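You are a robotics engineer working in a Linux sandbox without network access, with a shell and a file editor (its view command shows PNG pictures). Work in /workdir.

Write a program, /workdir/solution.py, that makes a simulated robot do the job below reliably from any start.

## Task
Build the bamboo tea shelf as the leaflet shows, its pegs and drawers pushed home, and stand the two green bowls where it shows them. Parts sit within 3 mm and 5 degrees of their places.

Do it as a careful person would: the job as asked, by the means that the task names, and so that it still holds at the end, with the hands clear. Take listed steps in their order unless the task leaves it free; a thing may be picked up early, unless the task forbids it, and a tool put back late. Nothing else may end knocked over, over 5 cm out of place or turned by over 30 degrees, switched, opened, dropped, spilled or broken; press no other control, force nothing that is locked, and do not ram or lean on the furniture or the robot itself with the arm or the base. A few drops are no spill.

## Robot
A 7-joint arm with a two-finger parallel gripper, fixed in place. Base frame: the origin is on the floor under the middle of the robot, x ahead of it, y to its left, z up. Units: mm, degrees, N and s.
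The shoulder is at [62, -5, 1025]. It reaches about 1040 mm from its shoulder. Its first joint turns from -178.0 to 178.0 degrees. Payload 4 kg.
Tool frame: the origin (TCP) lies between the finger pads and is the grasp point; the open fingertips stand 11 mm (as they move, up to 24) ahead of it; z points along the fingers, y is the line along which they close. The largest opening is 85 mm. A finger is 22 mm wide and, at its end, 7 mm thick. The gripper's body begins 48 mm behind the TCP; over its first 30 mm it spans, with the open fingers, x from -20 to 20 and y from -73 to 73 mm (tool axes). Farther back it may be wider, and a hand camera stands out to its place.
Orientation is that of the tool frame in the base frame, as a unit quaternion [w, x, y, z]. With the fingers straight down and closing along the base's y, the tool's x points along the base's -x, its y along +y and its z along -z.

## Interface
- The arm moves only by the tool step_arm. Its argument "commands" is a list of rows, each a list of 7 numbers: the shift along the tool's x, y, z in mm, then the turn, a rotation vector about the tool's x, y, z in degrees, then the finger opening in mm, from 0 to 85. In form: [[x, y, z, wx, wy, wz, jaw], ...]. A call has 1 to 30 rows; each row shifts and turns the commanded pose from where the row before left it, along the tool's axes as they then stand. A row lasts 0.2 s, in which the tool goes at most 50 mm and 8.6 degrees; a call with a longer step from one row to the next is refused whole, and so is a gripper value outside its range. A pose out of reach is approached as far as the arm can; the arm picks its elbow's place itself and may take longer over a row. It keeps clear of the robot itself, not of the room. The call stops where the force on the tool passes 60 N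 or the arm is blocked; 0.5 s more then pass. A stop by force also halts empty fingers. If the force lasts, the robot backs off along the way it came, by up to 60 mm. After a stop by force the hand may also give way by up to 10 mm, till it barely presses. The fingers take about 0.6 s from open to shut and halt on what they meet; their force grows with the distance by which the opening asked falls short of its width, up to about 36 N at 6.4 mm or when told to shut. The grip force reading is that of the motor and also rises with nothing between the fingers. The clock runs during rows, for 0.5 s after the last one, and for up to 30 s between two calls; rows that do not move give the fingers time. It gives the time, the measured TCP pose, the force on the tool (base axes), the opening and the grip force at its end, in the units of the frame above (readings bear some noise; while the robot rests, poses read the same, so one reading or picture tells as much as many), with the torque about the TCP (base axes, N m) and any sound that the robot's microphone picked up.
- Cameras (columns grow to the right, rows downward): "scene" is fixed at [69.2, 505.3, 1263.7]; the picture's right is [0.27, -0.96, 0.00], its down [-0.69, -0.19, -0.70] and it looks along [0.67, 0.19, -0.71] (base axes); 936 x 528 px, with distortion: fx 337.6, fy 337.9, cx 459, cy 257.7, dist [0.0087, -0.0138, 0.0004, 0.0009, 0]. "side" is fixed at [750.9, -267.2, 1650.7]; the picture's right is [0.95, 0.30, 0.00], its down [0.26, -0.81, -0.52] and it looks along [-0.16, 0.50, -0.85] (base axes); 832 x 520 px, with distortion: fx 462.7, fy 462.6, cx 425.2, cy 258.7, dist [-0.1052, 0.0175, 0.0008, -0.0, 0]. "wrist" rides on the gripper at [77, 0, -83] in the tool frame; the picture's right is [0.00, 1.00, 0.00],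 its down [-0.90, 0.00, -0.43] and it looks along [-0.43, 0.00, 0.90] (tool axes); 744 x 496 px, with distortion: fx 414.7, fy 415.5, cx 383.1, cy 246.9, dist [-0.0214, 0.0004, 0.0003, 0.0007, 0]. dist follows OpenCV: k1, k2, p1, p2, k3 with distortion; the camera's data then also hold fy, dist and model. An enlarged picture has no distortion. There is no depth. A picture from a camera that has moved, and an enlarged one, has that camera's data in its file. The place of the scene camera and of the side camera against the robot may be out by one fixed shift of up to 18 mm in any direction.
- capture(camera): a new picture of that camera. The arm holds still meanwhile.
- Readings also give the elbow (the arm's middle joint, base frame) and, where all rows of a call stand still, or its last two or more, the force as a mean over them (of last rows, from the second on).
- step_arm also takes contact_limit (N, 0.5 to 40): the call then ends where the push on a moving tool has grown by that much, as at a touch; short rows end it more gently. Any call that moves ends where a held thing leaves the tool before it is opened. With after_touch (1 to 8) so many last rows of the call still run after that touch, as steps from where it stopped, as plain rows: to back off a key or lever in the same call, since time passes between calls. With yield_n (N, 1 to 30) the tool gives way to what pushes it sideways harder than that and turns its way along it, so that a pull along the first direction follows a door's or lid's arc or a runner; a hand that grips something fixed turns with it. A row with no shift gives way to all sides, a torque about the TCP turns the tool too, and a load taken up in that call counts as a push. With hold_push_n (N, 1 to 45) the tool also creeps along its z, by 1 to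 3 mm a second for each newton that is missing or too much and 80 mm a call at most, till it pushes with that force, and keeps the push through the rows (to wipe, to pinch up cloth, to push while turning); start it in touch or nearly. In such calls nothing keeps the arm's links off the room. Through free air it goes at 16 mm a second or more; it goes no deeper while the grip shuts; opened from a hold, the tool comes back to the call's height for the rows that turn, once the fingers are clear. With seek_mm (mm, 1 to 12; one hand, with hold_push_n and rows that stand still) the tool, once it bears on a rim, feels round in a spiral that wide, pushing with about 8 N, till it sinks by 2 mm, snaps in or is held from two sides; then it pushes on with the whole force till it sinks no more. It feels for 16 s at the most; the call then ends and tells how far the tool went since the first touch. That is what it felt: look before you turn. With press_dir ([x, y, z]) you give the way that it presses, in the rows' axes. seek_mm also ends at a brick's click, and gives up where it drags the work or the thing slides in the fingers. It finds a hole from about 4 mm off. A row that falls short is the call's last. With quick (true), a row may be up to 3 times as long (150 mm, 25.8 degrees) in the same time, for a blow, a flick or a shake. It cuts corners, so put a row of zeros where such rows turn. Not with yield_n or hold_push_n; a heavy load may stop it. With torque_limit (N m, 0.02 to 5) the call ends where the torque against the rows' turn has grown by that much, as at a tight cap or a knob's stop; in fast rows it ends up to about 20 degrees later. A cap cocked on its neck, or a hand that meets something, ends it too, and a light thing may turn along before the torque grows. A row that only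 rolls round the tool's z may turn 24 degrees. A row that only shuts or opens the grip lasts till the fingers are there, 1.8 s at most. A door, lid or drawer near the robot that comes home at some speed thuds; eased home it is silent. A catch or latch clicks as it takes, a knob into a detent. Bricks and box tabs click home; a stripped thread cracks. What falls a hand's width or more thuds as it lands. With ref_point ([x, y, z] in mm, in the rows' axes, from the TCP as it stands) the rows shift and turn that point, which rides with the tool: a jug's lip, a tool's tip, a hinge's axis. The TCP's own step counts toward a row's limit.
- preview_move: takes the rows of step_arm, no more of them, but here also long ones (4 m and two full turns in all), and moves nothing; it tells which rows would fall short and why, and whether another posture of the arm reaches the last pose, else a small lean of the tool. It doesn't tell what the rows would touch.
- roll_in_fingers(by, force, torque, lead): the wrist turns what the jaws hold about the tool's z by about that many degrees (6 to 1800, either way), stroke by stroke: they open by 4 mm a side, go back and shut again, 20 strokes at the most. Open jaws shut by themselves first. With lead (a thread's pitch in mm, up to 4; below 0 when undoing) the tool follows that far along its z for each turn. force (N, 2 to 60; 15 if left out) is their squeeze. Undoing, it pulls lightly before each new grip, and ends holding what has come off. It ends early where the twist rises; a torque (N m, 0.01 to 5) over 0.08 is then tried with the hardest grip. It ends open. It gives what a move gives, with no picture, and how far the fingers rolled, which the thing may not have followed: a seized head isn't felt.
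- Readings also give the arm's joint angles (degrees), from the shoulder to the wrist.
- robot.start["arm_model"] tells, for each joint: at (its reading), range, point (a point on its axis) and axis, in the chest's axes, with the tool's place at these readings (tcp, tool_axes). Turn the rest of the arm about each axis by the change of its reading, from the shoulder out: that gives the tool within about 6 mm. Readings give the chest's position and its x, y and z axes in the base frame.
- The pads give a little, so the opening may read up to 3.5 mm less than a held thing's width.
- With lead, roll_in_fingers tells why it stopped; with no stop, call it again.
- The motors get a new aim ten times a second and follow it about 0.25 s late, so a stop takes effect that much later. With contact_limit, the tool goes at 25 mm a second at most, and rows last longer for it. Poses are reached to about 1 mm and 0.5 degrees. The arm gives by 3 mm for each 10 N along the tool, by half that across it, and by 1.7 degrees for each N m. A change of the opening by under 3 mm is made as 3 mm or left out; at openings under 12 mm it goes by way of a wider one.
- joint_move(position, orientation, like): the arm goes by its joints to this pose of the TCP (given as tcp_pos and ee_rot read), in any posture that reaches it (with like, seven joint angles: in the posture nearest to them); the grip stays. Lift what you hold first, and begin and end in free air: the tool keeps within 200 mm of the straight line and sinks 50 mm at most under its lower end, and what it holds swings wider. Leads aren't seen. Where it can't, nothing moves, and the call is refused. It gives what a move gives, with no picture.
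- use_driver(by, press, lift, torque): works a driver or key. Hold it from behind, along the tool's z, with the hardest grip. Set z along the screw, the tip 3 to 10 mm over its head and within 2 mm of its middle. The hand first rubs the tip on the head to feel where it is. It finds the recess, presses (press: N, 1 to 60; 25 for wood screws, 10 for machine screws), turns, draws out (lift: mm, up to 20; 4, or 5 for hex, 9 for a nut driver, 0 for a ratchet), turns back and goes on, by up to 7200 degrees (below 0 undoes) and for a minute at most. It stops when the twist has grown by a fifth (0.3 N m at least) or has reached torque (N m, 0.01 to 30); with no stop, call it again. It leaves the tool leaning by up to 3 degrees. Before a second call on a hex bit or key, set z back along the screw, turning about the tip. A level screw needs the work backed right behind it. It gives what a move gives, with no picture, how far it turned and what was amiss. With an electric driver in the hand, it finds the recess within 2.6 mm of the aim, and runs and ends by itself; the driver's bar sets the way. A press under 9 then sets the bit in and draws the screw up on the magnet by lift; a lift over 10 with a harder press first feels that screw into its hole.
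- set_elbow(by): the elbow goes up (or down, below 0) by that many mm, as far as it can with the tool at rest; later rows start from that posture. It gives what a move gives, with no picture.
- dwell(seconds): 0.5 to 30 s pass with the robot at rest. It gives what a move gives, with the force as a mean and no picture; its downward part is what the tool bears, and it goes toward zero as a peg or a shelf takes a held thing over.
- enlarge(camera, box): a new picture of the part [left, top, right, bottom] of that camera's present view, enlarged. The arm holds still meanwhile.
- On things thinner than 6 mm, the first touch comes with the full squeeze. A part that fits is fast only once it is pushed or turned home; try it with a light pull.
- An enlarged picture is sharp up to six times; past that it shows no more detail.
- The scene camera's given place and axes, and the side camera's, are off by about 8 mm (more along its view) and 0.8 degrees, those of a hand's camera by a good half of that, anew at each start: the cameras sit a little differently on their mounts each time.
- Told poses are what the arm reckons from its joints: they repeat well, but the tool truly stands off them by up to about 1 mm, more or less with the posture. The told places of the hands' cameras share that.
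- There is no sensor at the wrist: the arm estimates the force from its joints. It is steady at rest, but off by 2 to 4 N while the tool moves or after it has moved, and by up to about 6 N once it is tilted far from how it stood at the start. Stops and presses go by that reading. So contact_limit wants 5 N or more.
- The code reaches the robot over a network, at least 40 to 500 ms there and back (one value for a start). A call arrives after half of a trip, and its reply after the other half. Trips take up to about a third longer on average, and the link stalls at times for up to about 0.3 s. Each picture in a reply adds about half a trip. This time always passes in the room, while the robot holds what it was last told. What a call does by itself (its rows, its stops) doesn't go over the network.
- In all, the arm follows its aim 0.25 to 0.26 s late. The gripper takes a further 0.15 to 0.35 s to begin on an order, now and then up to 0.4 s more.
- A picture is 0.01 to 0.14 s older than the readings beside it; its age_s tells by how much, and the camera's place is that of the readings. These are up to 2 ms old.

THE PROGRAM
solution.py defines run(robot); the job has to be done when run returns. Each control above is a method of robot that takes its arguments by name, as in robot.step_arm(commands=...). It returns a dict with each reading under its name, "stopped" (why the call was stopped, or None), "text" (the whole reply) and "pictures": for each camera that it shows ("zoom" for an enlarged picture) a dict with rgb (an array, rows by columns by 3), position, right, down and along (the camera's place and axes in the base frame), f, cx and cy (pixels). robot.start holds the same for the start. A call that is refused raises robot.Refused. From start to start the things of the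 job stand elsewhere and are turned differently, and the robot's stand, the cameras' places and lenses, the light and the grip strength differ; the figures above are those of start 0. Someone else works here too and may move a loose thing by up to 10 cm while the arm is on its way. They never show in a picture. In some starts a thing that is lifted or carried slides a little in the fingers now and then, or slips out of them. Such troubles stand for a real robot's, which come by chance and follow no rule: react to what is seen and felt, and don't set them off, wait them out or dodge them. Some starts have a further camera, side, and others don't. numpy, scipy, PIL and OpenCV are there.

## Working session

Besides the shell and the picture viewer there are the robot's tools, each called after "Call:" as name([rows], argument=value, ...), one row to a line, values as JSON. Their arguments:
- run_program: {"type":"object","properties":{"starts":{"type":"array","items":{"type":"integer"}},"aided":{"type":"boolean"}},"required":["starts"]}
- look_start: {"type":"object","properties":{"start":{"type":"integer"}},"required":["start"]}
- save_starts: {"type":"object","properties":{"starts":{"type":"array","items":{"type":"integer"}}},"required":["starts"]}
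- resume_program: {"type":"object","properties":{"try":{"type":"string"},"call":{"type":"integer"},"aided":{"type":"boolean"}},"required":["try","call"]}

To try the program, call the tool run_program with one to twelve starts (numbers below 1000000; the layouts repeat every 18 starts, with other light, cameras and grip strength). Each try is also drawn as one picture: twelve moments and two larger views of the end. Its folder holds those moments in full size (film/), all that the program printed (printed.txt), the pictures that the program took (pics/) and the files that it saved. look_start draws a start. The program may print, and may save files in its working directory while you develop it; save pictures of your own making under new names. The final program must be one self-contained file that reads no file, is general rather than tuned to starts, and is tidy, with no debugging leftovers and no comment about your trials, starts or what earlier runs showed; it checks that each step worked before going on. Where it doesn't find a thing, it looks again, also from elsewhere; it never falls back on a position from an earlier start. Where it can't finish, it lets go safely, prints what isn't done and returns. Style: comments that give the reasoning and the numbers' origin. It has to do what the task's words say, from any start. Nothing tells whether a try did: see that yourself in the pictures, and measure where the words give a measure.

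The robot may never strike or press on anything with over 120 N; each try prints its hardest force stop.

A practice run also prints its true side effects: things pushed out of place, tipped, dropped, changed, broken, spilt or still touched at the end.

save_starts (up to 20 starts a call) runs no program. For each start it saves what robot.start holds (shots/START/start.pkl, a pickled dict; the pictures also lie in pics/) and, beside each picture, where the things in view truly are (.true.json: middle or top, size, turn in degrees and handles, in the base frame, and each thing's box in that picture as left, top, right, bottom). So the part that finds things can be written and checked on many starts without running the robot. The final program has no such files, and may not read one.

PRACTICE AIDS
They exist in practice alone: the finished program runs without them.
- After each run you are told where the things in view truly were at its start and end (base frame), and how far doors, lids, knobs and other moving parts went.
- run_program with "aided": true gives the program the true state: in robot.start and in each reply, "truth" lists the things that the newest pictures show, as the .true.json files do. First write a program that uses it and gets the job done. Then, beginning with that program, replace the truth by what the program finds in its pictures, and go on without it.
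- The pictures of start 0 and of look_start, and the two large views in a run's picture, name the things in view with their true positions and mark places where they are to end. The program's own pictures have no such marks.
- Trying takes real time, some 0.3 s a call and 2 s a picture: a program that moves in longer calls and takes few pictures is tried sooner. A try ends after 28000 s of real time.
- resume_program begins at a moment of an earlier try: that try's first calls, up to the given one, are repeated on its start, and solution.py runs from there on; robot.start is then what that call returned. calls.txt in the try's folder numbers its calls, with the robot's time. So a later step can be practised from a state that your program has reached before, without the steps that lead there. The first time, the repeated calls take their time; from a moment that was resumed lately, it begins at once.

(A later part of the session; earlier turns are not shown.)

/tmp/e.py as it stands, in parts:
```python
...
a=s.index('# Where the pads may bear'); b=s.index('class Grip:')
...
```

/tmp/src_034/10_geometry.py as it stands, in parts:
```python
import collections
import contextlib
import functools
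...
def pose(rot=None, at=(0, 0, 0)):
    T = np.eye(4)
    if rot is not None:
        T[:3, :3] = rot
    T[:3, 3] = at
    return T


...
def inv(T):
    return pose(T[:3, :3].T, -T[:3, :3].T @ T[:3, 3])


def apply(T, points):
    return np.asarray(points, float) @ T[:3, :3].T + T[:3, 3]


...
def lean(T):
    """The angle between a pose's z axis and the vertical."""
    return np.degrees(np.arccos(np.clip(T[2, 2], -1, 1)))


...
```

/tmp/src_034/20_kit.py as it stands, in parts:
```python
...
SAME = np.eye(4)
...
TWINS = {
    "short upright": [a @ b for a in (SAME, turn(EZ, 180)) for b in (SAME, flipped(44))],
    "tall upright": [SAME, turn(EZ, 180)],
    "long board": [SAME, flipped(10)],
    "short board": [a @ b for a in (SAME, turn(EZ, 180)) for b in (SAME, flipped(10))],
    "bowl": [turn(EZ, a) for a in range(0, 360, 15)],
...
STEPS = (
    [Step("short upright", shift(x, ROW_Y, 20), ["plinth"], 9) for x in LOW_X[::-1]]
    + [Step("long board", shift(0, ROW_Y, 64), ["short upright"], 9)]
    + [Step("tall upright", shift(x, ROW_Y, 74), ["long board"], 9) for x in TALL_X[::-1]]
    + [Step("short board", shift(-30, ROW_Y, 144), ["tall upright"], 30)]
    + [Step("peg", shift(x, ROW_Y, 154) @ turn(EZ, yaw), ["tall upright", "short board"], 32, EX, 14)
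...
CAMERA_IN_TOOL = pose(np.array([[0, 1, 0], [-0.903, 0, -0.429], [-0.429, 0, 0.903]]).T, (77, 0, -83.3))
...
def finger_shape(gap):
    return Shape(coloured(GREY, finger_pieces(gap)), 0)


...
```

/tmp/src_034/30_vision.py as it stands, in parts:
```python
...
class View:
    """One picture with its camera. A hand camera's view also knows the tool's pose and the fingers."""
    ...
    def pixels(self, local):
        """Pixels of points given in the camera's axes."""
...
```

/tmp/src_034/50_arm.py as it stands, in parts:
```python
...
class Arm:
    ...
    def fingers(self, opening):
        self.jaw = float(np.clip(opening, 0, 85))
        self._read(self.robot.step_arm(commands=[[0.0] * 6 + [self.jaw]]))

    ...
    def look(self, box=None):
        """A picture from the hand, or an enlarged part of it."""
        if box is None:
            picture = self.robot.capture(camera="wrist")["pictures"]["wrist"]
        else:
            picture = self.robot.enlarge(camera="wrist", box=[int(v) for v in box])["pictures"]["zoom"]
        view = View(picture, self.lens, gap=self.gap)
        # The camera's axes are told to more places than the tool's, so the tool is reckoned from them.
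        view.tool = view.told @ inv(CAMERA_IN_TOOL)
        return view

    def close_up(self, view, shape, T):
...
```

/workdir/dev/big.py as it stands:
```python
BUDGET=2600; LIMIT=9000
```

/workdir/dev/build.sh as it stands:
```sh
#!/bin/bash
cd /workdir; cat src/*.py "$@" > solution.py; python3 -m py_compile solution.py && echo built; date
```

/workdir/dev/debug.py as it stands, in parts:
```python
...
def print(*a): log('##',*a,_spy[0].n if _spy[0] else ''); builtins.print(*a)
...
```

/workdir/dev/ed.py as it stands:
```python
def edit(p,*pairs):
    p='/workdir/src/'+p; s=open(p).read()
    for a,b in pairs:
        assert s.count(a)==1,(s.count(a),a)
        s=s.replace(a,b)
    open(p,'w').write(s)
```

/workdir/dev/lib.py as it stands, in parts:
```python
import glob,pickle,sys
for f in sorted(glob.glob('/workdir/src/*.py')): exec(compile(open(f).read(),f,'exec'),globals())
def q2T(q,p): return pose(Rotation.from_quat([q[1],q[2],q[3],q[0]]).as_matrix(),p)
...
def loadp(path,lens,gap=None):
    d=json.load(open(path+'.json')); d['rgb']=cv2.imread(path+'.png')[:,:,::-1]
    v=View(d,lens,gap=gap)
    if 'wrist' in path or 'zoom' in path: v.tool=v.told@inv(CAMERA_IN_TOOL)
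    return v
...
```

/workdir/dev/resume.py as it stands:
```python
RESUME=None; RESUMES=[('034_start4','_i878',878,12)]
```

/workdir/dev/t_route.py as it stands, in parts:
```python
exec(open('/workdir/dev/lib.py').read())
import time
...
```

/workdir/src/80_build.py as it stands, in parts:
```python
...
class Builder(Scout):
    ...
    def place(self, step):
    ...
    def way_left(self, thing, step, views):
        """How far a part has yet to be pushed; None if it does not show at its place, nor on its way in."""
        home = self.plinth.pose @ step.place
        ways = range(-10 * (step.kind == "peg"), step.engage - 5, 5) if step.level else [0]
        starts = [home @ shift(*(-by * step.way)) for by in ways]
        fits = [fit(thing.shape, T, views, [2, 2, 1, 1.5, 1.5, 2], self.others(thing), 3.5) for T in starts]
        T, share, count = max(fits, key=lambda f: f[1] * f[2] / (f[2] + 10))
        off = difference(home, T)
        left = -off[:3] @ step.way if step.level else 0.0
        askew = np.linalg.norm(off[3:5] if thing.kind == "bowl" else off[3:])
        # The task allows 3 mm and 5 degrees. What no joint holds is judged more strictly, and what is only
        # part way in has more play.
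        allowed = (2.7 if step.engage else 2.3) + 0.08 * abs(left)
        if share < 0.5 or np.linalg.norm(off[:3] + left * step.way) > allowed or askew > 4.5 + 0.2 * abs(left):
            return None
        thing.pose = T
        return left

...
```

```bash
cd /workdir; cat src/30_vision.py
```

```text
# ------------------------------------------------------------------ pictures

class Lens:
    """What a camera's pictures share: the correction of its told place and axes, and its colour cast."""

    def __init__(self):
        self.fix, self.cast = np.eye(4), np.zeros(2)

    def balance(self, views):
        """The brighter half of a picture from high up is mostly the grey table."""
        self.cast = np.median([np.median(v.hue[v.brightness > np.median(v.brightness)], 0) for v in views], 0)


class View:
    """One picture with its camera. A hand camera's view also knows the tool's pose and the fingers."""

    def __init__(self, picture, lens, tool=None, gap=None):
        self.rgb = np.ascontiguousarray(picture["rgb"][:, :, :3])
        self.height, self.width = self.rgb.shape[:2]
        self.f = np.array([picture["f"], picture.get("fy", picture["f"])], float)
        self.centre = np.array([picture["cx"], picture["cy"]], float)
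        self.dist = np.array(picture.get("dist", np.zeros(5)), float)
        axes = np.array([picture["right"], picture["down"], picture["along"]], float).T
        self.told = pose(Rotation.from_matrix(axes).as_matrix(), picture["position"])
        self.lens, self.tool = lens, tool
        self.fingers = None if gap is None else finger_shape(gap)
        self.smooth = cv2.GaussianBlur(self.rgb.astype(np.float32), (0, 0), 0.7)
        self.brightness = self.smooth.mean(2)

    def hue(self):
        """Red against blue, and green against both, as log ratios, which shade hardly changes."""
        return np.log(self.smooth + 6) @ np.float32([[1, -0.5], [0, 1], [-1, -0.5]])

    def showing(self, colours):
        """The pixels of any of these colours. Grey lies within 0.12 and 0.03 of the cast; the limits are
        midway between it and the parts' hues, and gloss inside a part counts as the part."""
        warm, green = np.moveaxis(self.hue - self.lens.cast, 2, 0)
        wood = (warm > 0.25) | ((warm > 0.03) & (green < -0.022) & (warm - 3 * green > 0.15))
        kinds = {BAMBOO: (warm > 0.22) & (green > -0.01), WALNUT: wood & (green < 0), BRASS: wood,
                 GREEN: (green - 0.3 * warm > 0.065) & (warm < 0.2) & (self.brightness > 18)}
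        mask = np.any([kinds[c] for c in set(colours)], 0).astype(np.uint8)
        mask = cv2.morphologyEx(mask, cv2.MORPH_OPEN, np.ones((3, 3)))
        return ndimage.binary_fill_holes(cv2.morphologyEx(mask, cv2.MORPH_CLOSE, np.ones((3, 3))))

    def covered(self, things, colours=None):
        """The pixels on the fingers and on the given shapes at their poses, or on their pieces of some colours."""
        mask = np.zeros((self.height, self.width), np.uint8)
        for shape, T in things + ([(self.fingers, self.tool)] if self.fingers else []):
            for colour, piece in zip(shape.colours, shape.pieces):
                local = apply(inv(self.pose) @ T, piece)
                if local[:, 2].max() > 10 and (colours is None or colour in colours):
                    cv2.fillConvexPoly(mask, cv2.convexHull(np.int32(np.round(self.pixels(local)))), 1)
        return mask

    def edge_distances(self):
        """For each of eight directions, how far each pixel is from an edge that runs about that way."""
        image = np.uint8(60 * np.log(self.smooth / 8 + 1))
        edge = cv2.Canny(image, 14, 30, L2gradient=True) > 0
        dx, dy = (cv2.Sobel(image, cv2.CV_32F, *order) for order in ((1, 0), (0, 1)))
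        across = np.arctan2(2 * np.sum(dx * dy, 2), np.sum(dx * dx - dy * dy, 2)) * 4 / np.pi
        return np.array([cv2.distanceTransform(np.uint8(~(edge & (np.abs((across - k) % 8 - 4) < 0.9))), cv2.DIST_L2, 3)
                         for k in range(8)]).astype(np.float16)

    @property
    def pose(self):
        return self.told @ self.lens.fix

    def pixels(self, local):
        """Pixels of points given in the camera's axes."""
        x, y = (local[..., :2] / np.maximum(local[..., 2:], 1.0)).clip(-2, 2).T
        k1, k2, p1, p2, k3 = self.dist
        r2 = x * x + y * y
        k = 1 + r2 * (k1 + r2 * (k2 + r2 * k3))
        bent = np.array([x * k + 2 * p1 * x * y + p2 * (r2 + 2 * x * x), y * k + p1 * (r2 + 2 * y * y) + 2 * p2 * x * y])
        return bent.T * self.f + self.centre

    def project(self, points):
        return self.pixels(apply(inv(self.pose), points))

    def inside(self, pixels, margin=0):
        return ((pixels >= margin) & (pixels <= np.array([self.width, self.height]) - 1 - margin)).all(-1)

    def rays(self, pixels):
        K = np.array([[self.f[0], 0, self.centre[0]], [0, self.f[1], self.centre[1]], [0, 0, 1]])
        flat = cv2.undistortPoints(np.asarray(pixels, float).reshape(-1, 1, 2), K, self.dist).reshape(-1, 2)
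        return np.c_[flat, np.ones(len(flat))] @ self.pose[:3, :3].T

    def on_level(self, pixels, z):
        rays, eye = self.rays(pixels), self.pose[:3, 3]
        return eye + rays * ((z - eye[2]) / np.minimum(rays[:, 2], -1e-3))[:, None]

    def sample(self, image, pixels):
        shape = pixels.shape[:-1]
        grid = pixels.reshape(shape[0], -1, 2).astype(np.float32)
        out = cv2.remap(image, grid, None, cv2.INTER_LINEAR, borderMode=cv2.BORDER_REPLICATE)
        return out.reshape(shape + image.shape[2:])


class Edges:
    """The edge points of a shape that one view should show, and the picture's edges near them."""

    def __init__(self, view, shape, T, others, reach):
        self.view, self.shape = view, shape
        eye_world = view.pose[:3, 3]
        eye = apply(inv(T), eye_world)
        sight = eye - shape.points
        outline = np.sum(sight * shape.normal_a, 1) * np.sum(sight * shape.normal_b, 1) < 0
        local = apply(inv(view.pose) @ T, shape.points)
        keep = (outline | ~shape.facet) & (local[:, 2] > 20) & view.inside(view.pixels(local), 3)
        index = np.flatnonzero(keep)
        index = index[~shape.blocks(shape.points[index], eye)]
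        for other, place, grow in others + ([(view.fingers, view.tool, 1.5)] if view.fingers else []):
            back = inv(place)
            index = index[~other.blocks(apply(back @ T, shape.points[index]), apply(back, eye_world), grow)]
        self.points, self.count = shape.points[index], len(index)
        if not self.count:
            return
        self.outline, self.hollow = outline[index], shape.hollow[index]
        self.at = view.project(apply(T, self.points))
        step = view.project(apply(T, self.points + 0.5 * shape.along[index])) - self.at
        self.scale = view.f[0] / local[index, 2]
        self.tangent = unit(step)
        self.normal = self.tangent[:, ::-1] * (1, -1)
        # An edge seen end on has no direction, and two that nearly coincide blur into one.
        self.weight = np.where(self.hollow, 0.3, 1.0) * (np.linalg.norm(step, axis=1) > 0.1 * self.scale)
        i, j = cKDTree(self.at).query_pairs(3 + 1.5 * self.scale.mean(), output_type="ndarray").T
        apart = np.abs(np.sum((self.at[i] - self.at[j]) * self.normal[i], 1))
        twin = (apart < 3) & (np.abs(np.sum(self.normal[i] * self.normal[j], 1)) > 0.95) & (
            np.linalg.norm(np.cross(self.points[i] - self.points[j], shape.along[index[i]]), axis=1) > 1.0)
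        crowded = np.zeros(self.count, bool)
        crowded[i[twin]] = crowded[j[twin]] = True
        self.weight *= np.where(crowded, np.where(self.outline, 0.4, 0.1), 1.0)
        self._search(reach)

    def _search(self, reach):
        """Find the colour steps across each edge point: offsets (px) and strengths (0 to 1)."""
        offsets = np.arange(-reach - 1.5, reach + 1.51, 0.5)
        beside = np.array([-1.5, 0, 1.5])
        grid = (self.at[:, None, None] + offsets[None, :, None, None] * self.normal[:, None, None]
                + beside[None, None, :, None] * self.tangent[:, None, None])
        profile = self.view.sample(self.view.smooth, grid).mean(2)
        change = profile[:, 2:] - profile[:, :-2]
        # Shadows and gloss change the brightness alone, so a change of hue counts for more.
        grey = change.mean(2, keepdims=True)
        slope = np.sqrt(grey[..., 0] ** 2 + 4 * np.mean((change - grey) ** 2, 2))
        left, mid, right = slope[:, :-2], slope[:, 1:-1], slope[:, 2:]
        peak = (mid > left) & (mid >= right)
        place = offsets[2:-2] + 0.25 * (left - right) / np.minimum(left - 2 * mid + right, -1e-6)
        level = mid / (0.03 * profile.mean(2)[:, 2:-2] + 1.5)
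        strength = np.where(peak, level ** 2 / (1 + level ** 2), 0)
        strength *= np.sqrt(mid / np.maximum(mid.max(1, keepdims=True), 1e-6))
        best = np.argsort(-strength, 1)[:, :5]
        self.found = np.take_along_axis(place, best, 1)
        self.strength = np.take_along_axis(strength, best, 1)

    def slopes(self, T, lens):
        """How fast each point moves across its edge as the shape at T, and the lens if given, shift and turn."""
        local, steps = inv(self.view.pose) @ T, [small_pose(0.01 * e) for e in np.eye(6)]
        moved = [local @ step for step in steps] + [inv(step) @ local for step in steps if lens]
        return np.array([np.sum((self.view.pixels(apply(M, self.points)) - self.at) * self.normal, 1) for M in moved]).T / 0.01

    def pull(self, offset, sigma):
        """Each point's way to the picture's edges within about sigma, and its trust in that."""
        miss = self.found - offset[:, None]
        like = self.strength * np.exp(-0.5 * (miss / sigma) ** 2)
        total = like.sum(1)
        return (like * miss).sum(1) / np.maximum(total, 1e-9), self.weight * total / (total + 0.15)


def fit(shape, start, views, spread, others=(), reach=6.0, lens=None):
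    """Move a shape till its edges lie on the pictures' edges.

    spread: how far it may be from `start` (three shifts, three turns; its own axes).
    reach: how far (mm) the edges are looked for at first.
    lens: if given, that camera's mounting is fitted too.
    Returns the pose, the share of its edges that was found, and their number.
    """
    T, others, size = start.copy(), list(others), 12 if lens else 6
    # In each posture the arm stands off its told pose in its own way, by up to 1 mm. So the last picture
    # counts as right, and each of the others may slip a little against it.
    slips = np.zeros((len(views), 3))
    prior = 1 / np.r_[spread, ([6] * 3 + [1] * 3) if lens else [], [0.4] * (slips.size - 3), [0.01] * 3] ** 2
    while True:
        sets = []
        for i, view in enumerate(views):
            scale = view.f[0] / max(60, np.linalg.norm(apply(T, shape.middle) - view.pose[:3, 3]))
            pixels, here = max(2.5, reach * scale), T @ shift(*slips[i])
            edges = Edges(view, shape, here, others, pixels)
            if edges.count >= 8:
                J = np.zeros((edges.count, len(prior)))
                J[:, :size] = edges.slopes(here, lens)
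                J[:, size + 3 * i:size + 3 * i + 3] = J[:, :3]
                sets.append((edges, pixels, J))
        if not sets:
            return T, 0.0, 0
        sofar = np.r_[difference(start, T), difference(SAME, lens.fix) if lens else [], slips.ravel()]
        d = np.zeros(len(prior))
        for narrow in (0.6, 0.6, 0.45, 0.45, 0.3, 0.3):
            A, b = np.diag(prior), -prior * (sofar + d)
            for edges, pixels, J in sets:
                sigma = max(0.8, narrow * pixels)
                way, trust = edges.pull(J @ d, sigma)
                # Points along one edge share their errors: about eight count as one.
                w = trust / (8 * (0.5 * sigma) ** 2)
                A, b = A + J.T @ (J * w[:, None]), b + J.T @ (w * way)
            d += np.linalg.solve(A, b)
        T, slips = T @ small_pose(d[:6]), slips + d[size:].reshape(-1, 3)
        if lens:
            lens.fix = lens.fix @ small_pose(d[6:12])
        if reach < 0.7:
            break
        reach *= 0.55
    found = total = 0.0
    for edges, pixels, J in sets:
        close = np.abs(edges.found - (J @ d)[:, None]) < np.maximum(1.0, 0.5 * edges.scale)[:, None]
        found += np.sum(edges.weight * (close * edges.strength > 0.3).any(1))
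        total += edges.weight.sum()
    return T, found / max(total, 1e-6), int(total)


# ------------------------------------------------------------------ finding things

def spaced(points, count):
    """The indices of some of the points, spread as widely as they can be."""
    chosen, apart = [], np.linalg.norm(points - points.mean(0), axis=1)
    for _ in range(min(count, len(points))):
        chosen.append(int(apart.argmax()))
        way = np.linalg.norm(points - points[chosen[-1]], axis=1)
        apart = np.minimum(apart, way) if len(chosen) > 1 else way
    return chosen


def carve(views, colours, known, lo, hi, step):
    """A grid over a box of space: how many views see these colours at each cell; -1 if any sees another.

    A thing that is known already may hide a cell, and its own colours say nothing.
    """
    def distances(mask):
        return cv2.distanceTransform(np.uint8(~mask), cv2.DIST_L2, 3)

    maps = []
    for view in views:
        covered, alike = (distances(view.covered(known, some) > 0) < 4 for some in (None, colours + [BRASS, PRINT]))
        maps.append((view, distances(view.showing(colours) & ~alike), distances(covered)))

    def vote(cells, size):
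        votes, alive = np.zeros(len(cells), np.int8), np.arange(len(cells))
        for view, to_colour, to_covered in maps:
            local = apply(inv(view.pose), cells[alive])
            pixels = view.pixels(local)
            seen = (local[:, 2] > 30) & view.inside(pixels)
            x, y = np.int32(np.round(pixels[seen])).T
            slack = 0.8 * size * view.f[0] / local[seen, 2]
            near, mute = to_colour[y, x] < slack, to_covered[y, x] < slack
            votes[alive[seen][near]] += 1
            votes[alive[seen][~near & ~mute]] = -1
            alive = alive[votes[alive] >= 0]
        return votes

    # Blocks of 3 x 3 x 3 cells are tried first; only those that show the colours are looked into.
    size = np.int32(np.ceil((hi - lo) / (3 * step)))
    blocks = vote(lo + step * (3 * np.indices(size).reshape(3, -1).T + 1), 3 * step).reshape(size)
    votes = blocks.repeat(3, 0).repeat(3, 1).repeat(3, 2)
    cells = np.argwhere(votes > 0)
    for first in range(0, len(cells), 200000):
        some = cells[first:first + 200000]
        votes[tuple(some.T)] = vote(lo + step * some, step)
    return votes


def edge_scores(shape, turns, which, places, views, blur):
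    """How well the edges of a shape, turned by turns[which] about its middle at `places`, lie on the pictures'."""
    plain = np.flatnonzero(~shape.hollow & ~shape.facet)
    pick = plain[spaced(shape.points[plain], 70)]
    points, along, a, b = (np.einsum("tij,nj->tni", turns, v[pick]) for v in (
        shape.points - shape.middle, shape.along, shape.normal_a, shape.normal_b))
    good, total = np.zeros(len(places)), np.zeros(len(places))
    for view in views:
        R, eye = view.pose[:3, :3], view.pose[:3, 3]
        rows = np.flatnonzero(view.inside(view.project(places)) & ((places - eye) @ R[:, 2] > 50))
        if not len(rows):
            continue
        t = which[rows]
        sight = points[t] + (places[rows] - eye)[:, None]
        facing = (np.sum(sight * a[t], 2) < 0) | (np.sum(sight * b[t], 2) < 0)
        local, way = (sight @ R).reshape(-1, 3), (along[t] @ R).reshape(-1, 3)
        pixels = view.pixels(local)
        x, y = np.int32(np.round(pixels)).clip(0, (view.width - 1, view.height - 1)).T
        run = way[:, :2] - local[:, :2] * (way[:, 2] / local[:, 2])[:, None]
        direction = np.int32(np.round(np.arctan2(run[:, 1], run[:, 0]) * 8 / np.pi)) % 8
        miss = np.float32(view.edge_distances[direction, y, x]) * local[:, 2] / view.f[0]
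        counts = facing & (view.inside(pixels) & (view.covered([])[y, x] == 0)).reshape(facing.shape)
        good[rows] += np.sum(counts * np.exp(-0.5 * (miss / blur) ** 2).reshape(facing.shape), 1)
        total[rows] += counts.sum(1)
    return good / (total + 20)


def guesses(kind, rests, views, known, lo, hi, step=4.0):
    """Likely poses, the best first, for a part whose lowest point lies in the box from lo to hi."""
    shape = SHAPES[kind]
    rim = shape.radius + 2 * step
    origin = np.array(lo) - (rim, rim, 2 * step)
    votes = carve(views, shape.colours, known, origin, np.array(hi) + (rim, rim, 2 * rim), step)
    cells = np.argwhere(votes >= min(2, len(views)))
    core = np.vstack([v - np.clip(0.4 * (v - v.mean(0)), -4, 4) for v in shape.pieces]) - shape.middle
    core = core[spaced(core, 20)]
    count = int(2 * np.pi * shape.radius / step)
    turns, which, places = [], [], []
    for rest in rests:
        foot = origin + step * cells + (0, 0, apply(rest, shape.corners - shape.middle)[:, 2].min())
        fitting = cells[((foot > np.array(lo) - step / 2) & (foot < np.array(hi) + step / 2)).all(1)]
        for yaw in np.arange(count) * 360 / count:
            R = (turn(EZ, yaw) @ rest)[:3, :3]
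            # Two of the twenty points may miss, as at a slot or in a glare; half must be seen.
            left, wrong, right = fitting, np.zeros(len(fitting)), np.zeros(len(fitting))
            for offset in np.int32(np.round(core @ R.T / step)):
                vote = votes[tuple((left + offset).T)]
                wrong, right = wrong + (vote < 0), right + (vote > 0)
                left, wrong, right = left[wrong <= 2], wrong[wrong <= 2], right[wrong <= 2]
            left = left[right > len(core) / 2]
            which += [len(turns)] * len(left)
            places.append(origin + step * left)
            turns.append(R)
    if not which:
        return []
    some = np.random.default_rng(0).permutation(len(which))[:12000]
    turns, which, places = np.array(turns), np.array(which)[some], np.vstack(places)[some]
    scores = edge_scores(shape, turns, which, places, views, 0.6 * step)
    found = []
    while len(found) < 16 and scores.max() > 0.15:
        best = scores.argmax()
        found.append(pose(turns[which[best]], places[best]) @ shift(*-shape.middle))
        # Poses that differ by little, or only by a twin turn, would end in the same fit.
        alike = np.max([np.einsum("tij,ij->t", turns, (found[-1] @ twin)[:3, :3]) for twin in TWINS.get(kind, [SAME])], 0) > 2.8
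        scores[alike[which] & (np.linalg.norm(places - places[best], axis=1) < 0.3 * shape.radius + 2 * step)] = 0
    return found


def best_views(views, point, count):
    """The views that have a point nearest and most nearly in their middle."""
    local = np.array([apply(inv(v.pose), point) for v in views])
    cost = np.linalg.norm(local, axis=1) ** 3 / np.maximum(local[:, 2], 1) ** 2
    return [views[i] for i in np.argsort(cost)[:count] if views[i].inside(views[i].project(point), -60)]


def not_flat(known):
    """The shapes and poses of the known things but the grey boards, which hide nothing."""
    return [(shape, T) for shape, T, _ in known if GREY not in shape.colours]


def stray(shape, T, views, known):
    """The area (mm2) in and round a part at a pose where its outline and the pictures' colours disagree."""
    area = 0.0
    for view in views:
        scale, outline = view.f[0] / distance(view.pose, T)[0], ndimage.binary_fill_holes(view.covered([(shape, T)]))
        wrong = (view.showing(shape.colours) != outline) & (view.covered(not_flat(known)) == 0)
        wrong &= cv2.distanceTransform(np.uint8(~outline), cv2.DIST_L2, 3) < 25 * scale
        area += cv2.morphologyEx(np.uint8(wrong), cv2.MORPH_OPEN, np.ones((4, 4))).sum() / scale ** 2
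    return area


def right_way_round(kind, fitted, rests, views, known):
    """Turned over or end for end, a part has much the same outline. Of a fit and such turns of it, the right one
    explains more edges and more of the coloured area."""
    shape, T = SHAPES[kind], fitted[0]
    # A drawer's outline is that of its box, without the knob.
    pivot = shape.middle * (1, 0, 1)
    flips = [shift(*pivot) @ turn(axis, 180) @ shift(*-pivot) for axis in (EX, EY, EZ)]
    flips = [T @ flip for flip in flips if not any(np.allclose(flip, twin) for twin in TWINS.get(kind, ()))]
    fits = [fit(shape, flip, views, [8] * 3 + [400 / shape.radius] * 3, known) for flip in flips
            if max(flip[2, :3] @ rest[2, :3] for rest in rests) > 0.7]
    return max([fitted] + fits,
               key=lambda f: (f[1] - 0.5 + 0.01 * (f is fitted)) * f[2] - 0.5 * stray(shape, f[0], views, known))


def find(kind, rests, views, known, lo, hi, step=4.0):
    """The best fit of a part in a box of space: its pose and the share of its edges that was seen."""
    shape = SHAPES[kind]

    def near(T):
        return best_views(views, apply(T, shape.middle), 4)

    def worth(fitted):
        T, share, count = fitted
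        if kind in LOOSE and count:
            # Pictures tell a height to 3 % of their distance; a fit that sinks in deeper is a wrong one.
            if lo[2] - apply(T, shape.corners)[:, 2].min() > 0.03 * min(distance(v.pose, T)[0] for v in views):
                return 0.0
            # So, most likely, is one that cuts into another part.
            share -= 0.2 * any(shape.gap(apply(inv(T) @ at, other.surface)).min() < -2.5
                               for other, at in not_flat(known) if PRINT not in other.colours)
        return share * count / (count + 10)

    fits = [fit(shape, T, near(T), [2 * step] * 3 + [400 / shape.radius] * 3, known, 1.5 * step)
            for T in guesses(kind, rests, views, not_flat(known), lo, hi, step)[:5]]
    if not fits:
        return None, 0.0
    best = max(fits, key=worth)
    if worth(best) > 0.4 and kind in LOOSE:
        best = right_way_round(kind, best, rests, near(best[0]), known)
    return best[0], worth(best)
```

Call:
resume_program(try="034_start4", call=878, aided=true)

```text
start 4: the program ran to its end; ended at 1378 s after 1 calls; force stops 0; side effects: none; picture: runs/035_start4/film.png
truly, at the start (base frame, mm): shelf plinth middle [462.0, -124.0, 745.0], turned -58.0 degrees; short upright middle [438.0, 170.0, 770.0], turned -90.0 degrees; short upright middle [438.0, 124.0, 770.0], turned -90.0 degrees; short upright middle [438.0, 78.0, 770.0], turned -90.0 degrees; tall upright middle [438.0, 262.0, 793.0], turned -90.0 degrees; tall upright middle [438.0, 216.0, 793.0], turned -90.0 degrees; long shelf board middle [392.0, -361.0, 751.0], turned 5.0 degrees; short shelf board middle [356.0, -452.0, 751.0], turned 5.0 degrees; locking peg middle [378.0, 182.0, 746.0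], turned -112.0 degrees; small tea drawer middle [317.0, -555.0, 759.0], turned 108.0 degrees; locking peg middle [291.0, -22.0, 738.0], turned 122.0 degrees; small tea drawer middle [567.0, -538.0, 758.0], turned 71.0 degrees; celadon tea bowl middle [669.0, 246.0, 746.0], turned 33.0 degrees; celadon tea bowl middle [525.0, 81.0, 754.0], turned -105.0 degrees; second shelf parts board middle [401.0, -452.0, 738.0], turned -85.0 degrees
truly, at the end (base frame, mm): shelf plinth middle [462.0, -124.0, 745.0], turned -58.0 degrees; short upright middle [470.0, -119.0, 772.0], turned -58.0 degrees; short upright middle [409.0, -21.0, 772.0], turned 122.0 degrees; short upright middle [531.0, -216.0, 772.0], turned -57.0 degrees; tall upright middle [486.0, -144.0, 849.0], turned -58.0 degrees; tall upright middle [423.0, -43.0, 849.0], turned 122.0 degrees; long shelf board middle [470.0, -119.0, 799.0], turned -58.0 degrees; short shelf board middle [455.0, -94.0, 879.0], turned -58.0 degrees; locking peg middle [485.0, -141.0, 892.0], turned 122.0 degrees; small tea drawer middle [493.0, -172.0, 771.0], turned -58.0 degrees; locking peg middle [423.0, -43.0, 892.0], turned -61.0 degrees; small tea drawer middle [432.0, -74.0, 771.0], turned -58.0 degrees; celadon tea bowl middle [455.0, -93.0, 900.0], turned 68.0 degrees; celadon tea bowl middle [517.0, -193.0, 820.0], turned 122.0 degrees; first shelf parts board middle [428.0, 170.0, 739.0], turned -90.0 degrees
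The tea shelf is built and the bowls stand on it.
```

```bash
cd /workdir; cat >> dev/big.py <<'E'
_lj=load_job
def load_job(robot,path):
    B=_lj(robot,path); B.done.remove(STEPS[7]); return B
E
dev/build.sh dev/debug.py dev/resume.py dev/exp5.py dev/big.py
```

```text
built
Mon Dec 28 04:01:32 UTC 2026
```

Call:
resume_program(try="034_start4", call=878, aided=true)

```text
start 4: the program ran to its end; ended at 1462 s after 37 calls; force stops 0; side effects: none; picture: runs/036_start4/film.png
truly, at the start (base frame, mm): shelf plinth middle [462.0, -124.0, 745.0], turned -58.0 degrees; short upright middle [438.0, 170.0, 770.0], turned -90.0 degrees; short upright middle [438.0, 124.0, 770.0], turned -90.0 degrees; short upright middle [438.0, 78.0, 770.0], turned -90.0 degrees; tall upright middle [438.0, 262.0, 793.0], turned -90.0 degrees; tall upright middle [438.0, 216.0, 793.0], turned -90.0 degrees; long shelf board middle [392.0, -361.0, 751.0], turned 5.0 degrees; short shelf board middle [356.0, -452.0, 751.0], turned 5.0 degrees; locking peg middle [378.0, 182.0, 746.0], turned -112.0 degrees; small tea drawer middle [317.0, -555.0, 759.0], turned 108.0 degrees; locking peg middle [291.0, -22.0, 738.0], turned 122.0 degrees; small tea drawer middle [567.0, -538.0, 758.0], turned 71.0 degrees; celadon tea bowl middle [669.0, 246.0, 746.0], turned 33.0 degrees; celadon tea bowl middle [525.0, 81.0, 754.0], turned -105.0 degrees; second shelf parts board middle [401.0, -452.0, 738.0], turned -85.0 degrees
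truly, at the end (base frame, mm): shelf plinth middle [462.0, -124.0, 745.0], turned -58.0 degrees; short upright middle [470.0, -119.0, 772.0], turned -58.0 degrees; short upright middle [409.0, -21.0, 772.0], turned 122.0 degrees; tall upright middle [486.0, -144.0, 849.0], turned -58.0 degrees; tall upright middle [422.0, -43.0, 849.0], turned 122.0 degrees; long shelf board middle [470.0, -119.0, 799.0], turned -58.0 degrees; short shelf board middle [454.0, -93.0, 879.0], turned -58.0 degrees; locking peg middle [485.0, -141.0, 892.0], turned 122.0 degrees; small tea drawer middle [493.0, -172.0, 771.0], turned -58.0 degrees; locking peg middle [424.0, -45.0, 893.0], turned -58.0 degrees; small tea drawer middle [432.0, -74.0, 771.0], turned -58.0 degrees; celadon tea bowl middle [455.0, -93.0, 900.0], turned 68.0 degrees; celadon tea bowl middle [517.0, -193.0, 820.0], turned 122.0 degrees; shelf leaflet middle [762.0, -59.0, 863.0], turned -80.0 degrees
The tea shelf is built and the bowls stand on it.
```

```bash
cd /workdir; grep -E "##|STEP|MEASURE|INSPECT|after insp|STOP" runs/036_start4/log.txt; cat dev/chk.py; awk 'length>125 {print FILENAME": "FNR": "length}' src/*.py
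```

```text
STEP 7 peg 878 t 0
   MEASURE peg [-2.6  0.5 -0.8 -1.3  0.7 -2.6]
   MEASURE peg [ 0.1 -0.1 -0.4 -1.7  0.9  0.3]
INSPECT 904
   MEASURE peg [-0.2 -0.8 -0.8 -0.8 -0.6  0.7]
   MEASURE drawer [-0.3 -0.3  0.  -1.3 -0.4  0.1]
   MEASURE drawer [ 0.4 -0.9 -0.1 -1.2 -0.3 -0.8]
   MEASURE bowl [-0.4 -0.2  0.3  0.1 -0.1 -0. ]
   MEASURE bowl [ 0.2  0.1  0.4 -0.4  0.1 -0.1]
   MEASURE peg [ 0.1  0.2 -0.2 -0.5 -0.8 -0.2]
  after inspect: done [0, 1, 2, 3, 4, 5, 6, 8, 9, 10, 11, 12, 7] lost []
## The tea shelf is built and the bowls stand on it. 915
"""lines: name | plinth x y | three short uprights | two tall | short board | two pegs | two drawers | two bowls (x y each)"""
import sys,numpy as np
for l in sys.stdin:
    if not l.strip(): continue
    name,*v=l.split(); P=np.array(v,float).reshape(-1,2); o=P[0]; U=P[1:4]
    d=max((a-b for a in U for b in U),key=np.linalg.norm); ex=d/np.linalg.norm(d); ey=np.array([-ex[1],ex[0]])
    if (U.mean(0)-o)@ey<0: ex,ey=-ex,-ey
    Q=np.c_[(P-o)@ex,(P-o)@ey][1:]
    G=[('up',[(-115,10),(0,10),(115,10)]),('tall',[(-90,10),(30,10)]),('sb',[(-30,10)]),('peg',[(-86.5,10),(26.5,10)]),('drw',[(-57.5,1.5),(57.5,1.5)]),('bowl',[(-30,10),(88,10)])]
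    i=0;out=[];worst=0
    for k,g in G:
        q=Q[i:i+len(g)]; i+=len(g); e=q[np.argsort(q[:,0])]-g; worst=max(worst,np.linalg.norm(e,axis=1).max())
        out.append(k+' '+' '.join(f'({a:.1f},{b:.1f})' for a,b in e))
    print(name,f'worst {worst:.1f} |',' '.join(out[2:]))
src/20_kit.py: 36: 126
src/20_kit.py: 89: 133
src/20_kit.py: 187: 126
src/20_kit.py: 195: 132
src/20_kit.py: 197: 134
src/20_kit.py: 205: 130
src/20_kit.py: 207: 129
src/30_vision.py: 162: 127
src/30_vision.py: 336: 128
src/70_survey.py: 77: 129
src/70_survey.py: 120: 129
src/70_survey.py: 149: 134
src/70_survey.py: 266: 131
src/80_build.py: 258: 126
src/80_build.py: 465: 128
src/80_build.py: 501: 126
src/90_main.py: 44: 127
```

```bash
cd /workdir; cp -r src /tmp/src_036; cat src/*.py > /tmp/all.py; python3 - <<'E'
import ast,collections,re
s=open('/tmp/all.py').read(); t=ast.parse(s)
defs=collections.Counter(); uses=collections.Counter()
for n in ast.walk(t):
    if isinstance(n,(ast.FunctionDef,ast.ClassDef)): defs[n.name]+=1
    elif isinstance(n,ast.Name): (uses if isinstance(n.ctx,ast.Load) else defs)[n.id]+=1
    elif isinstance(n,ast.Attribute): (uses if isinstance(n.ctx,ast.Load) else defs)[n.attr]+=1
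print('never loaded:',[d for d in defs if not uses[d]])
# per-function unused locals and args
for f in ast.walk(t):
    if isinstance(f,ast.FunctionDef):
        L={n.id for n in ast.walk(f) if isinstance(n,ast.Name) and isinstance(n.ctx,ast.Load)}
        S={n.id for n in ast.walk(f) if isinstance(n,ast.Name) and isinstance(n.ctx,ast.Store)}|{a.arg for a in f.args.args}
        u=S-L-{'_','self'}
        if u: print(f.name,f.lineno,u)
E
python3 -m pyflakes /tmp/all.py 2>&1 | head; python3 -m pycodestyle --max-line-length=125 /tmp/all.py 2>&1 | head; grep -n "lean(\|\.text\|\.rays\|on_level\|View(" /tmp/all.py; grep -n -B3 -A2 "^# -----" /tmp/all.py | grep -n "" | head -100
```

```text
never loaded: ['lean', 'on_level', '_', 'text']
way_left 2066 {'count'}
python3.13: No module named pyflakes
python3.13: No module named pycodestyle
89:def lean(T):
560:    def on_level(self, pixels, z):
561:        rays, eye = self.rays(pixels), self.pose[:3, 3]
1003:        self.stopped, self.text = reply["stopped"], reply["text"]
1090:        view = View(picture, self.lens, gap=self.gap)
1:9-from scipy.spatial import ConvexHull, cKDTree
2:10-from scipy.spatial.transform import Rotation
3:11-
4:12:# ------------------------------------------------------------------ poses
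5:13-# A pose is a 4 x 4 matrix; lengths are mm, angles degrees.
6:14-
7:--
8:95-    return (degrees + 180) % 360 - 180
9:96-
10:97-
11:98:# ------------------------------------------------------------------ shapes
12:99-
13:100-def box(x0, x1, y0, y1, z0, z1):
14:--
15:221-            hit[near] |= enter < leave
16:222-        return hit
17:223-
18:224:# ------------------------------------------------------------------ the kit
19:225-# Sizes are measured on the parts; places are taken from the leaflet's drawings.
20:226-# Each part's frame is the shelf's as it is built: x to the right seen from the
21:--
22:362-    + [Step("bowl", shift(x, ROW_Y, z), FRAME, 0) for x, z in ((88, 74), (-30, 154))])
23:363-
24:364-
25:365:# ------------------------------------------------------------------ the hand
26:366-
27:367-CAMERA_IN_TOOL = pose(np.array([[0, 1, 0], [-0.903, 0, -0.429], [-0.429, 0, 0.903]]).T, (77, 0, -83.3))
28:--
29:468-            # The fingers open by 17 mm more than the width; by 9 mm where there is no room for that.
30:469-            found += [Grip(kind, tool, width, width + extra, cost + 0.5 * rank + (extra < 10)) for extra in (17, 9)]
31:470-    return found
32:471:# ------------------------------------------------------------------ pictures
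33:472-
34:473-class Lens:
35:--
36:690-    return T, found / max(total, 1e-6), int(total)
37:691-
38:692-
39:693:# ------------------------------------------------------------------ finding things
40:694-
41:695-def spaced(points, count):
42:--
43:871-    if worth(best) > 0.4 and kind in LOOSE:
44:872-        best = right_way_round(kind, best, rests, near(best[0]), known)
45:873-    return best[0], worth(best)
46:874:# ------------------------------------------------------------------ the arm
47:875-
48:876-class Trouble(Exception):
49:--
50:1101-        return self.look(np.r_[middle - half, middle + half])
51:1102-
52:1103-
53:1104:# ------------------------------------------------------------------ the bench
54:1105-
55:1106-DOWN = np.diag([-1.0, 1, -1, 1])   # fingers down, closing along y, the camera on the -x side
56:--
57:1253-        return views
58:1254-
59:1255-
60:1256:# ------------------------------------------------------------------ choosing a grip
61:1257-
62:1258-Plan = collections.namedtuple("Plan", "cost grip start goal last")
63:--
64:1378-                            direct.cost if direct else 30) or direct
65:1379-
66:1380-
67:1381:# ------------------------------------------------------------------ finding the things
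68:1382-
69:1383-# A part shows 0.7 to 0.95 of its edges. A wrong way up, or a shadow, can show up to 0.6; so can a half-hidden part.
70:--
71:1658-        return self.register(views, 5)
72:1659-
73:1660-
74:1661:# ------------------------------------------------------------------ building
75:1662-
76:1663-# The slots leave 0.5 mm a side, and the arm scatters by as much, so a tenon may need a few tries. These are
77:--
78:2172-        raise Trouble(f"the {thing.kind} does not go home")
79:2173-
80:2174-
81:2175:# ------------------------------------------------------------------ the whole job
82:2176-
83:2177-class Job(Builder):
```

```bash
cd /workdir; python3 - <<'E'
exec(open('/workdir/dev/ed.py').read())
edit('10_geometry.py',('''def lean(T):
    """The angle between a pose's z axis and the vertical."""
    return np.degrees(np.arccos(np.clip(T[2, 2], -1, 1)))


''',''),
('import collections\n','''"""Builds the bamboo tea shelf in the leaflet's order and stands the two bowls on it.

The joints leave 0.5 mm a side, less than the fixed cameras can tell, so everything is measured by the hand's
camera: models of the parts are fitted to the edges in its pictures. The table is surveyed first. For each step
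a grip is planned that works where the part lies and where it goes; the part is taken, measured in the fingers,
put in by touch, and looked at in its place. After any trouble the hand gets clear, looks again and goes on.
"""

import collections
'''))
edit('30_vision.py',('''    def rays(self, pixels):
        K = np.array([[self.f[0], 0, self.centre[0]], [0, self.f[1], self.centre[1]], [0, 0, 1]])
        flat = cv2.undistortPoints(np.asarray(pixels, float).reshape(-1, 1, 2), K, self.dist).reshape(-1, 2)
        return np.c_[flat, np.ones(len(flat))] @ self.pose[:3, :3].T

    def on_level(self, pixels, z):
        rays, eye = self.rays(pixels), self.pose[:3, 3]
        return eye + rays * ((z - eye[2]) / np.minimum(rays[:, 2], -1e-3))[:, None]

''',''),
('''    """One picture with its camera. A hand camera's view also knows the tool's pose and the fingers."""

    def __init__(self, picture, lens, tool=None, gap=None):''','''    """One picture from the hand, with its camera, the tool's pose and the fingers."""

    def __init__(self, picture, lens, gap):'''),
('''        self.lens, self.tool = lens, tool
        self.fingers = None if gap is None else finger_shape(gap)
''','''        # The camera's axes are told to more places than the tool's, so the tool is reckoned from them.
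        self.tool = self.told @ inv(CAMERA_IN_TOOL)
        self.lens, self.fingers = lens, finger_shape(gap)
'''),
('things + ([(self.fingers, self.tool)] if self.fingers else []):','things + [(self.fingers, self.tool)]:'),
('others + ([(view.fingers, view.tool, 1.5)] if view.fingers else []):','others + [(view.fingers, view.tool, 1.5)]:'),
('''        return np.array([np.sum((self.view.pixels(apply(M, self.points)) - self.at) * self.normal, 1) for M in moved]).T / 0.01
''','''        ways = np.array([self.view.pixels(apply(M, self.points)) - self.at for M in moved])
        return np.sum(ways * self.normal, 2).T / 0.01
'''),
('''        alike = np.max([np.einsum("tij,ij->t", turns, (found[-1] @ twin)[:3, :3]) for twin in TWINS.get(kind, [SAME])], 0) > 2.8
''','''        twins = found[-1] @ np.array(TWINS.get(kind, [SAME]))
        alike = np.einsum("tij,nij->tn", turns, twins[:, :3, :3]).max(1) > 2.8
'''))
edit('50_arm.py',('''        view = View(picture, self.lens, gap=self.gap)
        # The camera's axes are told to more places than the tool's, so the tool is reckoned from them.
        view.tool = view.told @ inv(CAMERA_IN_TOOL)
        return view
''','''        return View(picture, self.lens, self.gap)
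'''),('self.stopped, self.text = reply["stopped"], reply["text"]','self.stopped = reply["stopped"]'))
edit('80_build.py',('T, share, count = max(fits, key=lambda f: f[1] * f[2] / (f[2] + 10))','T, share, _ = max(fits, key=lambda f: f[1] * f[2] / (f[2] + 10))'))
import glob
for i,f in enumerate(sorted(glob.glob('/workdir/src/*.py'))):
    s=open(f).read().strip('\n')+'\n'; open(f,'w').write(('\n\n' if i else '')+s)
s=open('/workdir/dev/debug.py').read()
open('/workdir/dev/debug.py','w').write(s+"\ndef lean(T): return np.degrees(np.arccos(np.clip(T[2, 2], -1, 1)))\n")
s=open('/workdir/dev/lib.py').read().replace("v=View(d,lens,gap=gap)","v=View(d,lens,85 if gap is None else gap)")
open('/workdir/dev/lib.py','w').write(s+"\ndef lean(T): return np.degrees(np.arccos(np.clip(T[2, 2], -1, 1)))\n")
E
awk 'length>120 {print FILENAME": "FNR": "length": "$0}' src/*.py
```

```text
src/20_kit.py: 38: 126:     "long board": Shape(coloured(BAMBOO, slotted(-130, 130, -28, 28, 0, 10, sorted(LOW_X + TALL_X), 0, SLOT_W, SLOT_L)), 3.0),
src/20_kit.py: 47: 121:     "bowl": Shape(coloured(GREEN, [np.vstack([ring(15.5, 0), ring(15.5, 4)]), np.vstack([ring(15.5, 4), ring(25, 32)])]),
src/20_kit.py: 57: 123:         (GREEN, box(70, 90, 45, 65, 0, 0.3)))], 3.0, [apply(SHEET, ring(16.5, 0.7, centre=(x, 55))) for x in (79.5, 158)]),
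src/20_kit.py: 91: 133: STAGE_RESTS = {**RESTS, "short upright": [turn(EY, 90)], "tall upright": [turn(EY, 90)], "long board": [SAME], "short board": [SAME]}
src/20_kit.py: 189: 126:     return np.array([(x, side * (gap / 2 + out), tip_reach(gap) - back) for gap in gaps for x in (-11, 11) for side in (-1, 1)
src/20_kit.py: 197: 132:     "short upright": [((0, 0, 32), EY, 56, (12, 3, -2, -6), 0), ((0, 0, 49), EY, 30, (3, 0), 3), ((0, 0, 22), EZ, 62, (3, -2), 2.5)]
src/20_kit.py: 199: 134:     "tall upright": [((0, 0, 58), EY, 56, (12, 3, -2, -6), 0), ((0, 0, 92), EY, 30, (9, 3, -1), 2), ((0, 27, 35), EZ, 70, (3, -2), 3)]
src/20_kit.py: 207: 130:             ((-7.5, 0, 8.5), EZ, 17, (5, 1, -2, -4.5), 0.5), ((-7.5, 0, 8.5), EX, 15, (-2,), 3), ((8.5, 0, 4), EX, 47, (3, 0), 3)]
src/20_kit.py: 209: 129:     "drawer": [((0, -42, 22.5), EX, 14, (9, 6), 0.5), ((0, -42, 22.5), EZ, 14, (9, 6), 2), ((0, 26.25, 34), EY, 3.5, (10, 5), 2)]
src/30_vision.py: 79: 121:         bent = np.array([x * k + 2 * p1 * x * y + p2 * (r2 + 2 * x * x), y * k + p1 * (r2 + 2 * y * y) + 2 * p2 * x * y])
src/50_arm.py: 73: 125:         cost = np.sum((np.clip(25 - room, 0, None) / 15) ** 2, 1) + (q[:, 2] / 60) ** 2 + np.clip(150 - elbow, 0, None) / 200
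src/60_job.py: 275: 125:                  + np.float32([[2 * bench.edge_risk(apply(T, self.thing.shape.middle))] for T in poses]) for poses in stages]
src/70_survey.py: 10: 124:     """The tool's pose with the camera at a point, looking down or some degrees outward, the fingers on the robot's side."""
src/70_survey.py: 22: 123:     return shift(*apply(frame, point)) @ turn(EZ, heading(frame[:3, 1]) + yaw) @ turn(EY, tilt) @ DOWN @ shift(44, 0, -way)
src/70_survey.py: 77: 129:         return np.r_[np.maximum(middle - 620, (-150, -1000)), self.table], np.r_[np.minimum(middle + 620, 1050), self.table + 18]
src/70_survey.py: 120: 129:                     fits.append(fit(SHAPES[kind], T, best_views(views, T[:3, 3], 4), [8, 8, 0.1, 0.1, 0.1, 3], self.others(), 8))
src/70_survey.py: 130: 123:         spots = [apply(turn(EZ, heading(point) + a), (75, 0, 0)) + (x, y, 0) for a in (45, 135, 225, 315, 0, 90, 180, 270)]
src/70_survey.py: 149: 134:                     best = max(best, find(thing.kind, rests, views, self.others(), lo + low * EZ, hi + high * EZ), key=lambda f: f[1])
src/70_survey.py: 187: 122:             T, share, count = max([(T, share, count)] + [f for f in map(fitted, (-16, -8, 8, 16)) if f[1] > share + 0.15],
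src/70_survey.py: 236: 124:             best = max(map(fitted, range(-10, 11, 2)), key=lambda f: f[1] + 0.05 * (f[2] == 0) + 0.03 * (f[2] == self.sway))
src/70_survey.py: 266: 131:         views = self.looks([aimed(self.plinth.pose, (x, y, top / 2), yaw, tilt, way) for way in (210, 260) for x, y, yaw, tilt in (
src/80_build.py: 172: 121:         ways = [w for w in ways if all(self.clearance(points + t * w, (thing,)) > snug for t in np.linspace(0.1, 1, 10))]
src/80_build.py: 226: 121:         """Find the held part's pose in the fingers while it rests level with a pose, which gives its height and tilt."""
src/80_build.py: 258: 126:         spots.sort(key=lambda T: (self.in_sight(self.carrying(T), arm.gap, base) < 0.08, max(self.edge_risk(T[:3, 3]), 0.25)))
src/80_build.py: 447: 121:                 tips = shift(middle, 0, 10.5 + 4 * np.sin(np.radians(abs(tilt)))) @ turn(EZ, yaw) @ turn(EY, tilt) @ DOWN
src/80_build.py: 465: 128:             arm.move(shift(*home[:3, 0] * ((a + b) / 2 - middle)) @ backed(tool, tip_reach(b - a) - tip_reach(opening)), rest=1)
src/80_build.py: 501: 126:             left = self.way_left(thing, step, self.register([self.arm.look()], 5)) if step.engage and not step.level else None
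src/90_main.py: 44: 127:         lowest = min(apply(goal, self.held.shape.corners)[:, 2].min(), apply(self.carrying(goal), hand_points(85))[:, 2].min())
```

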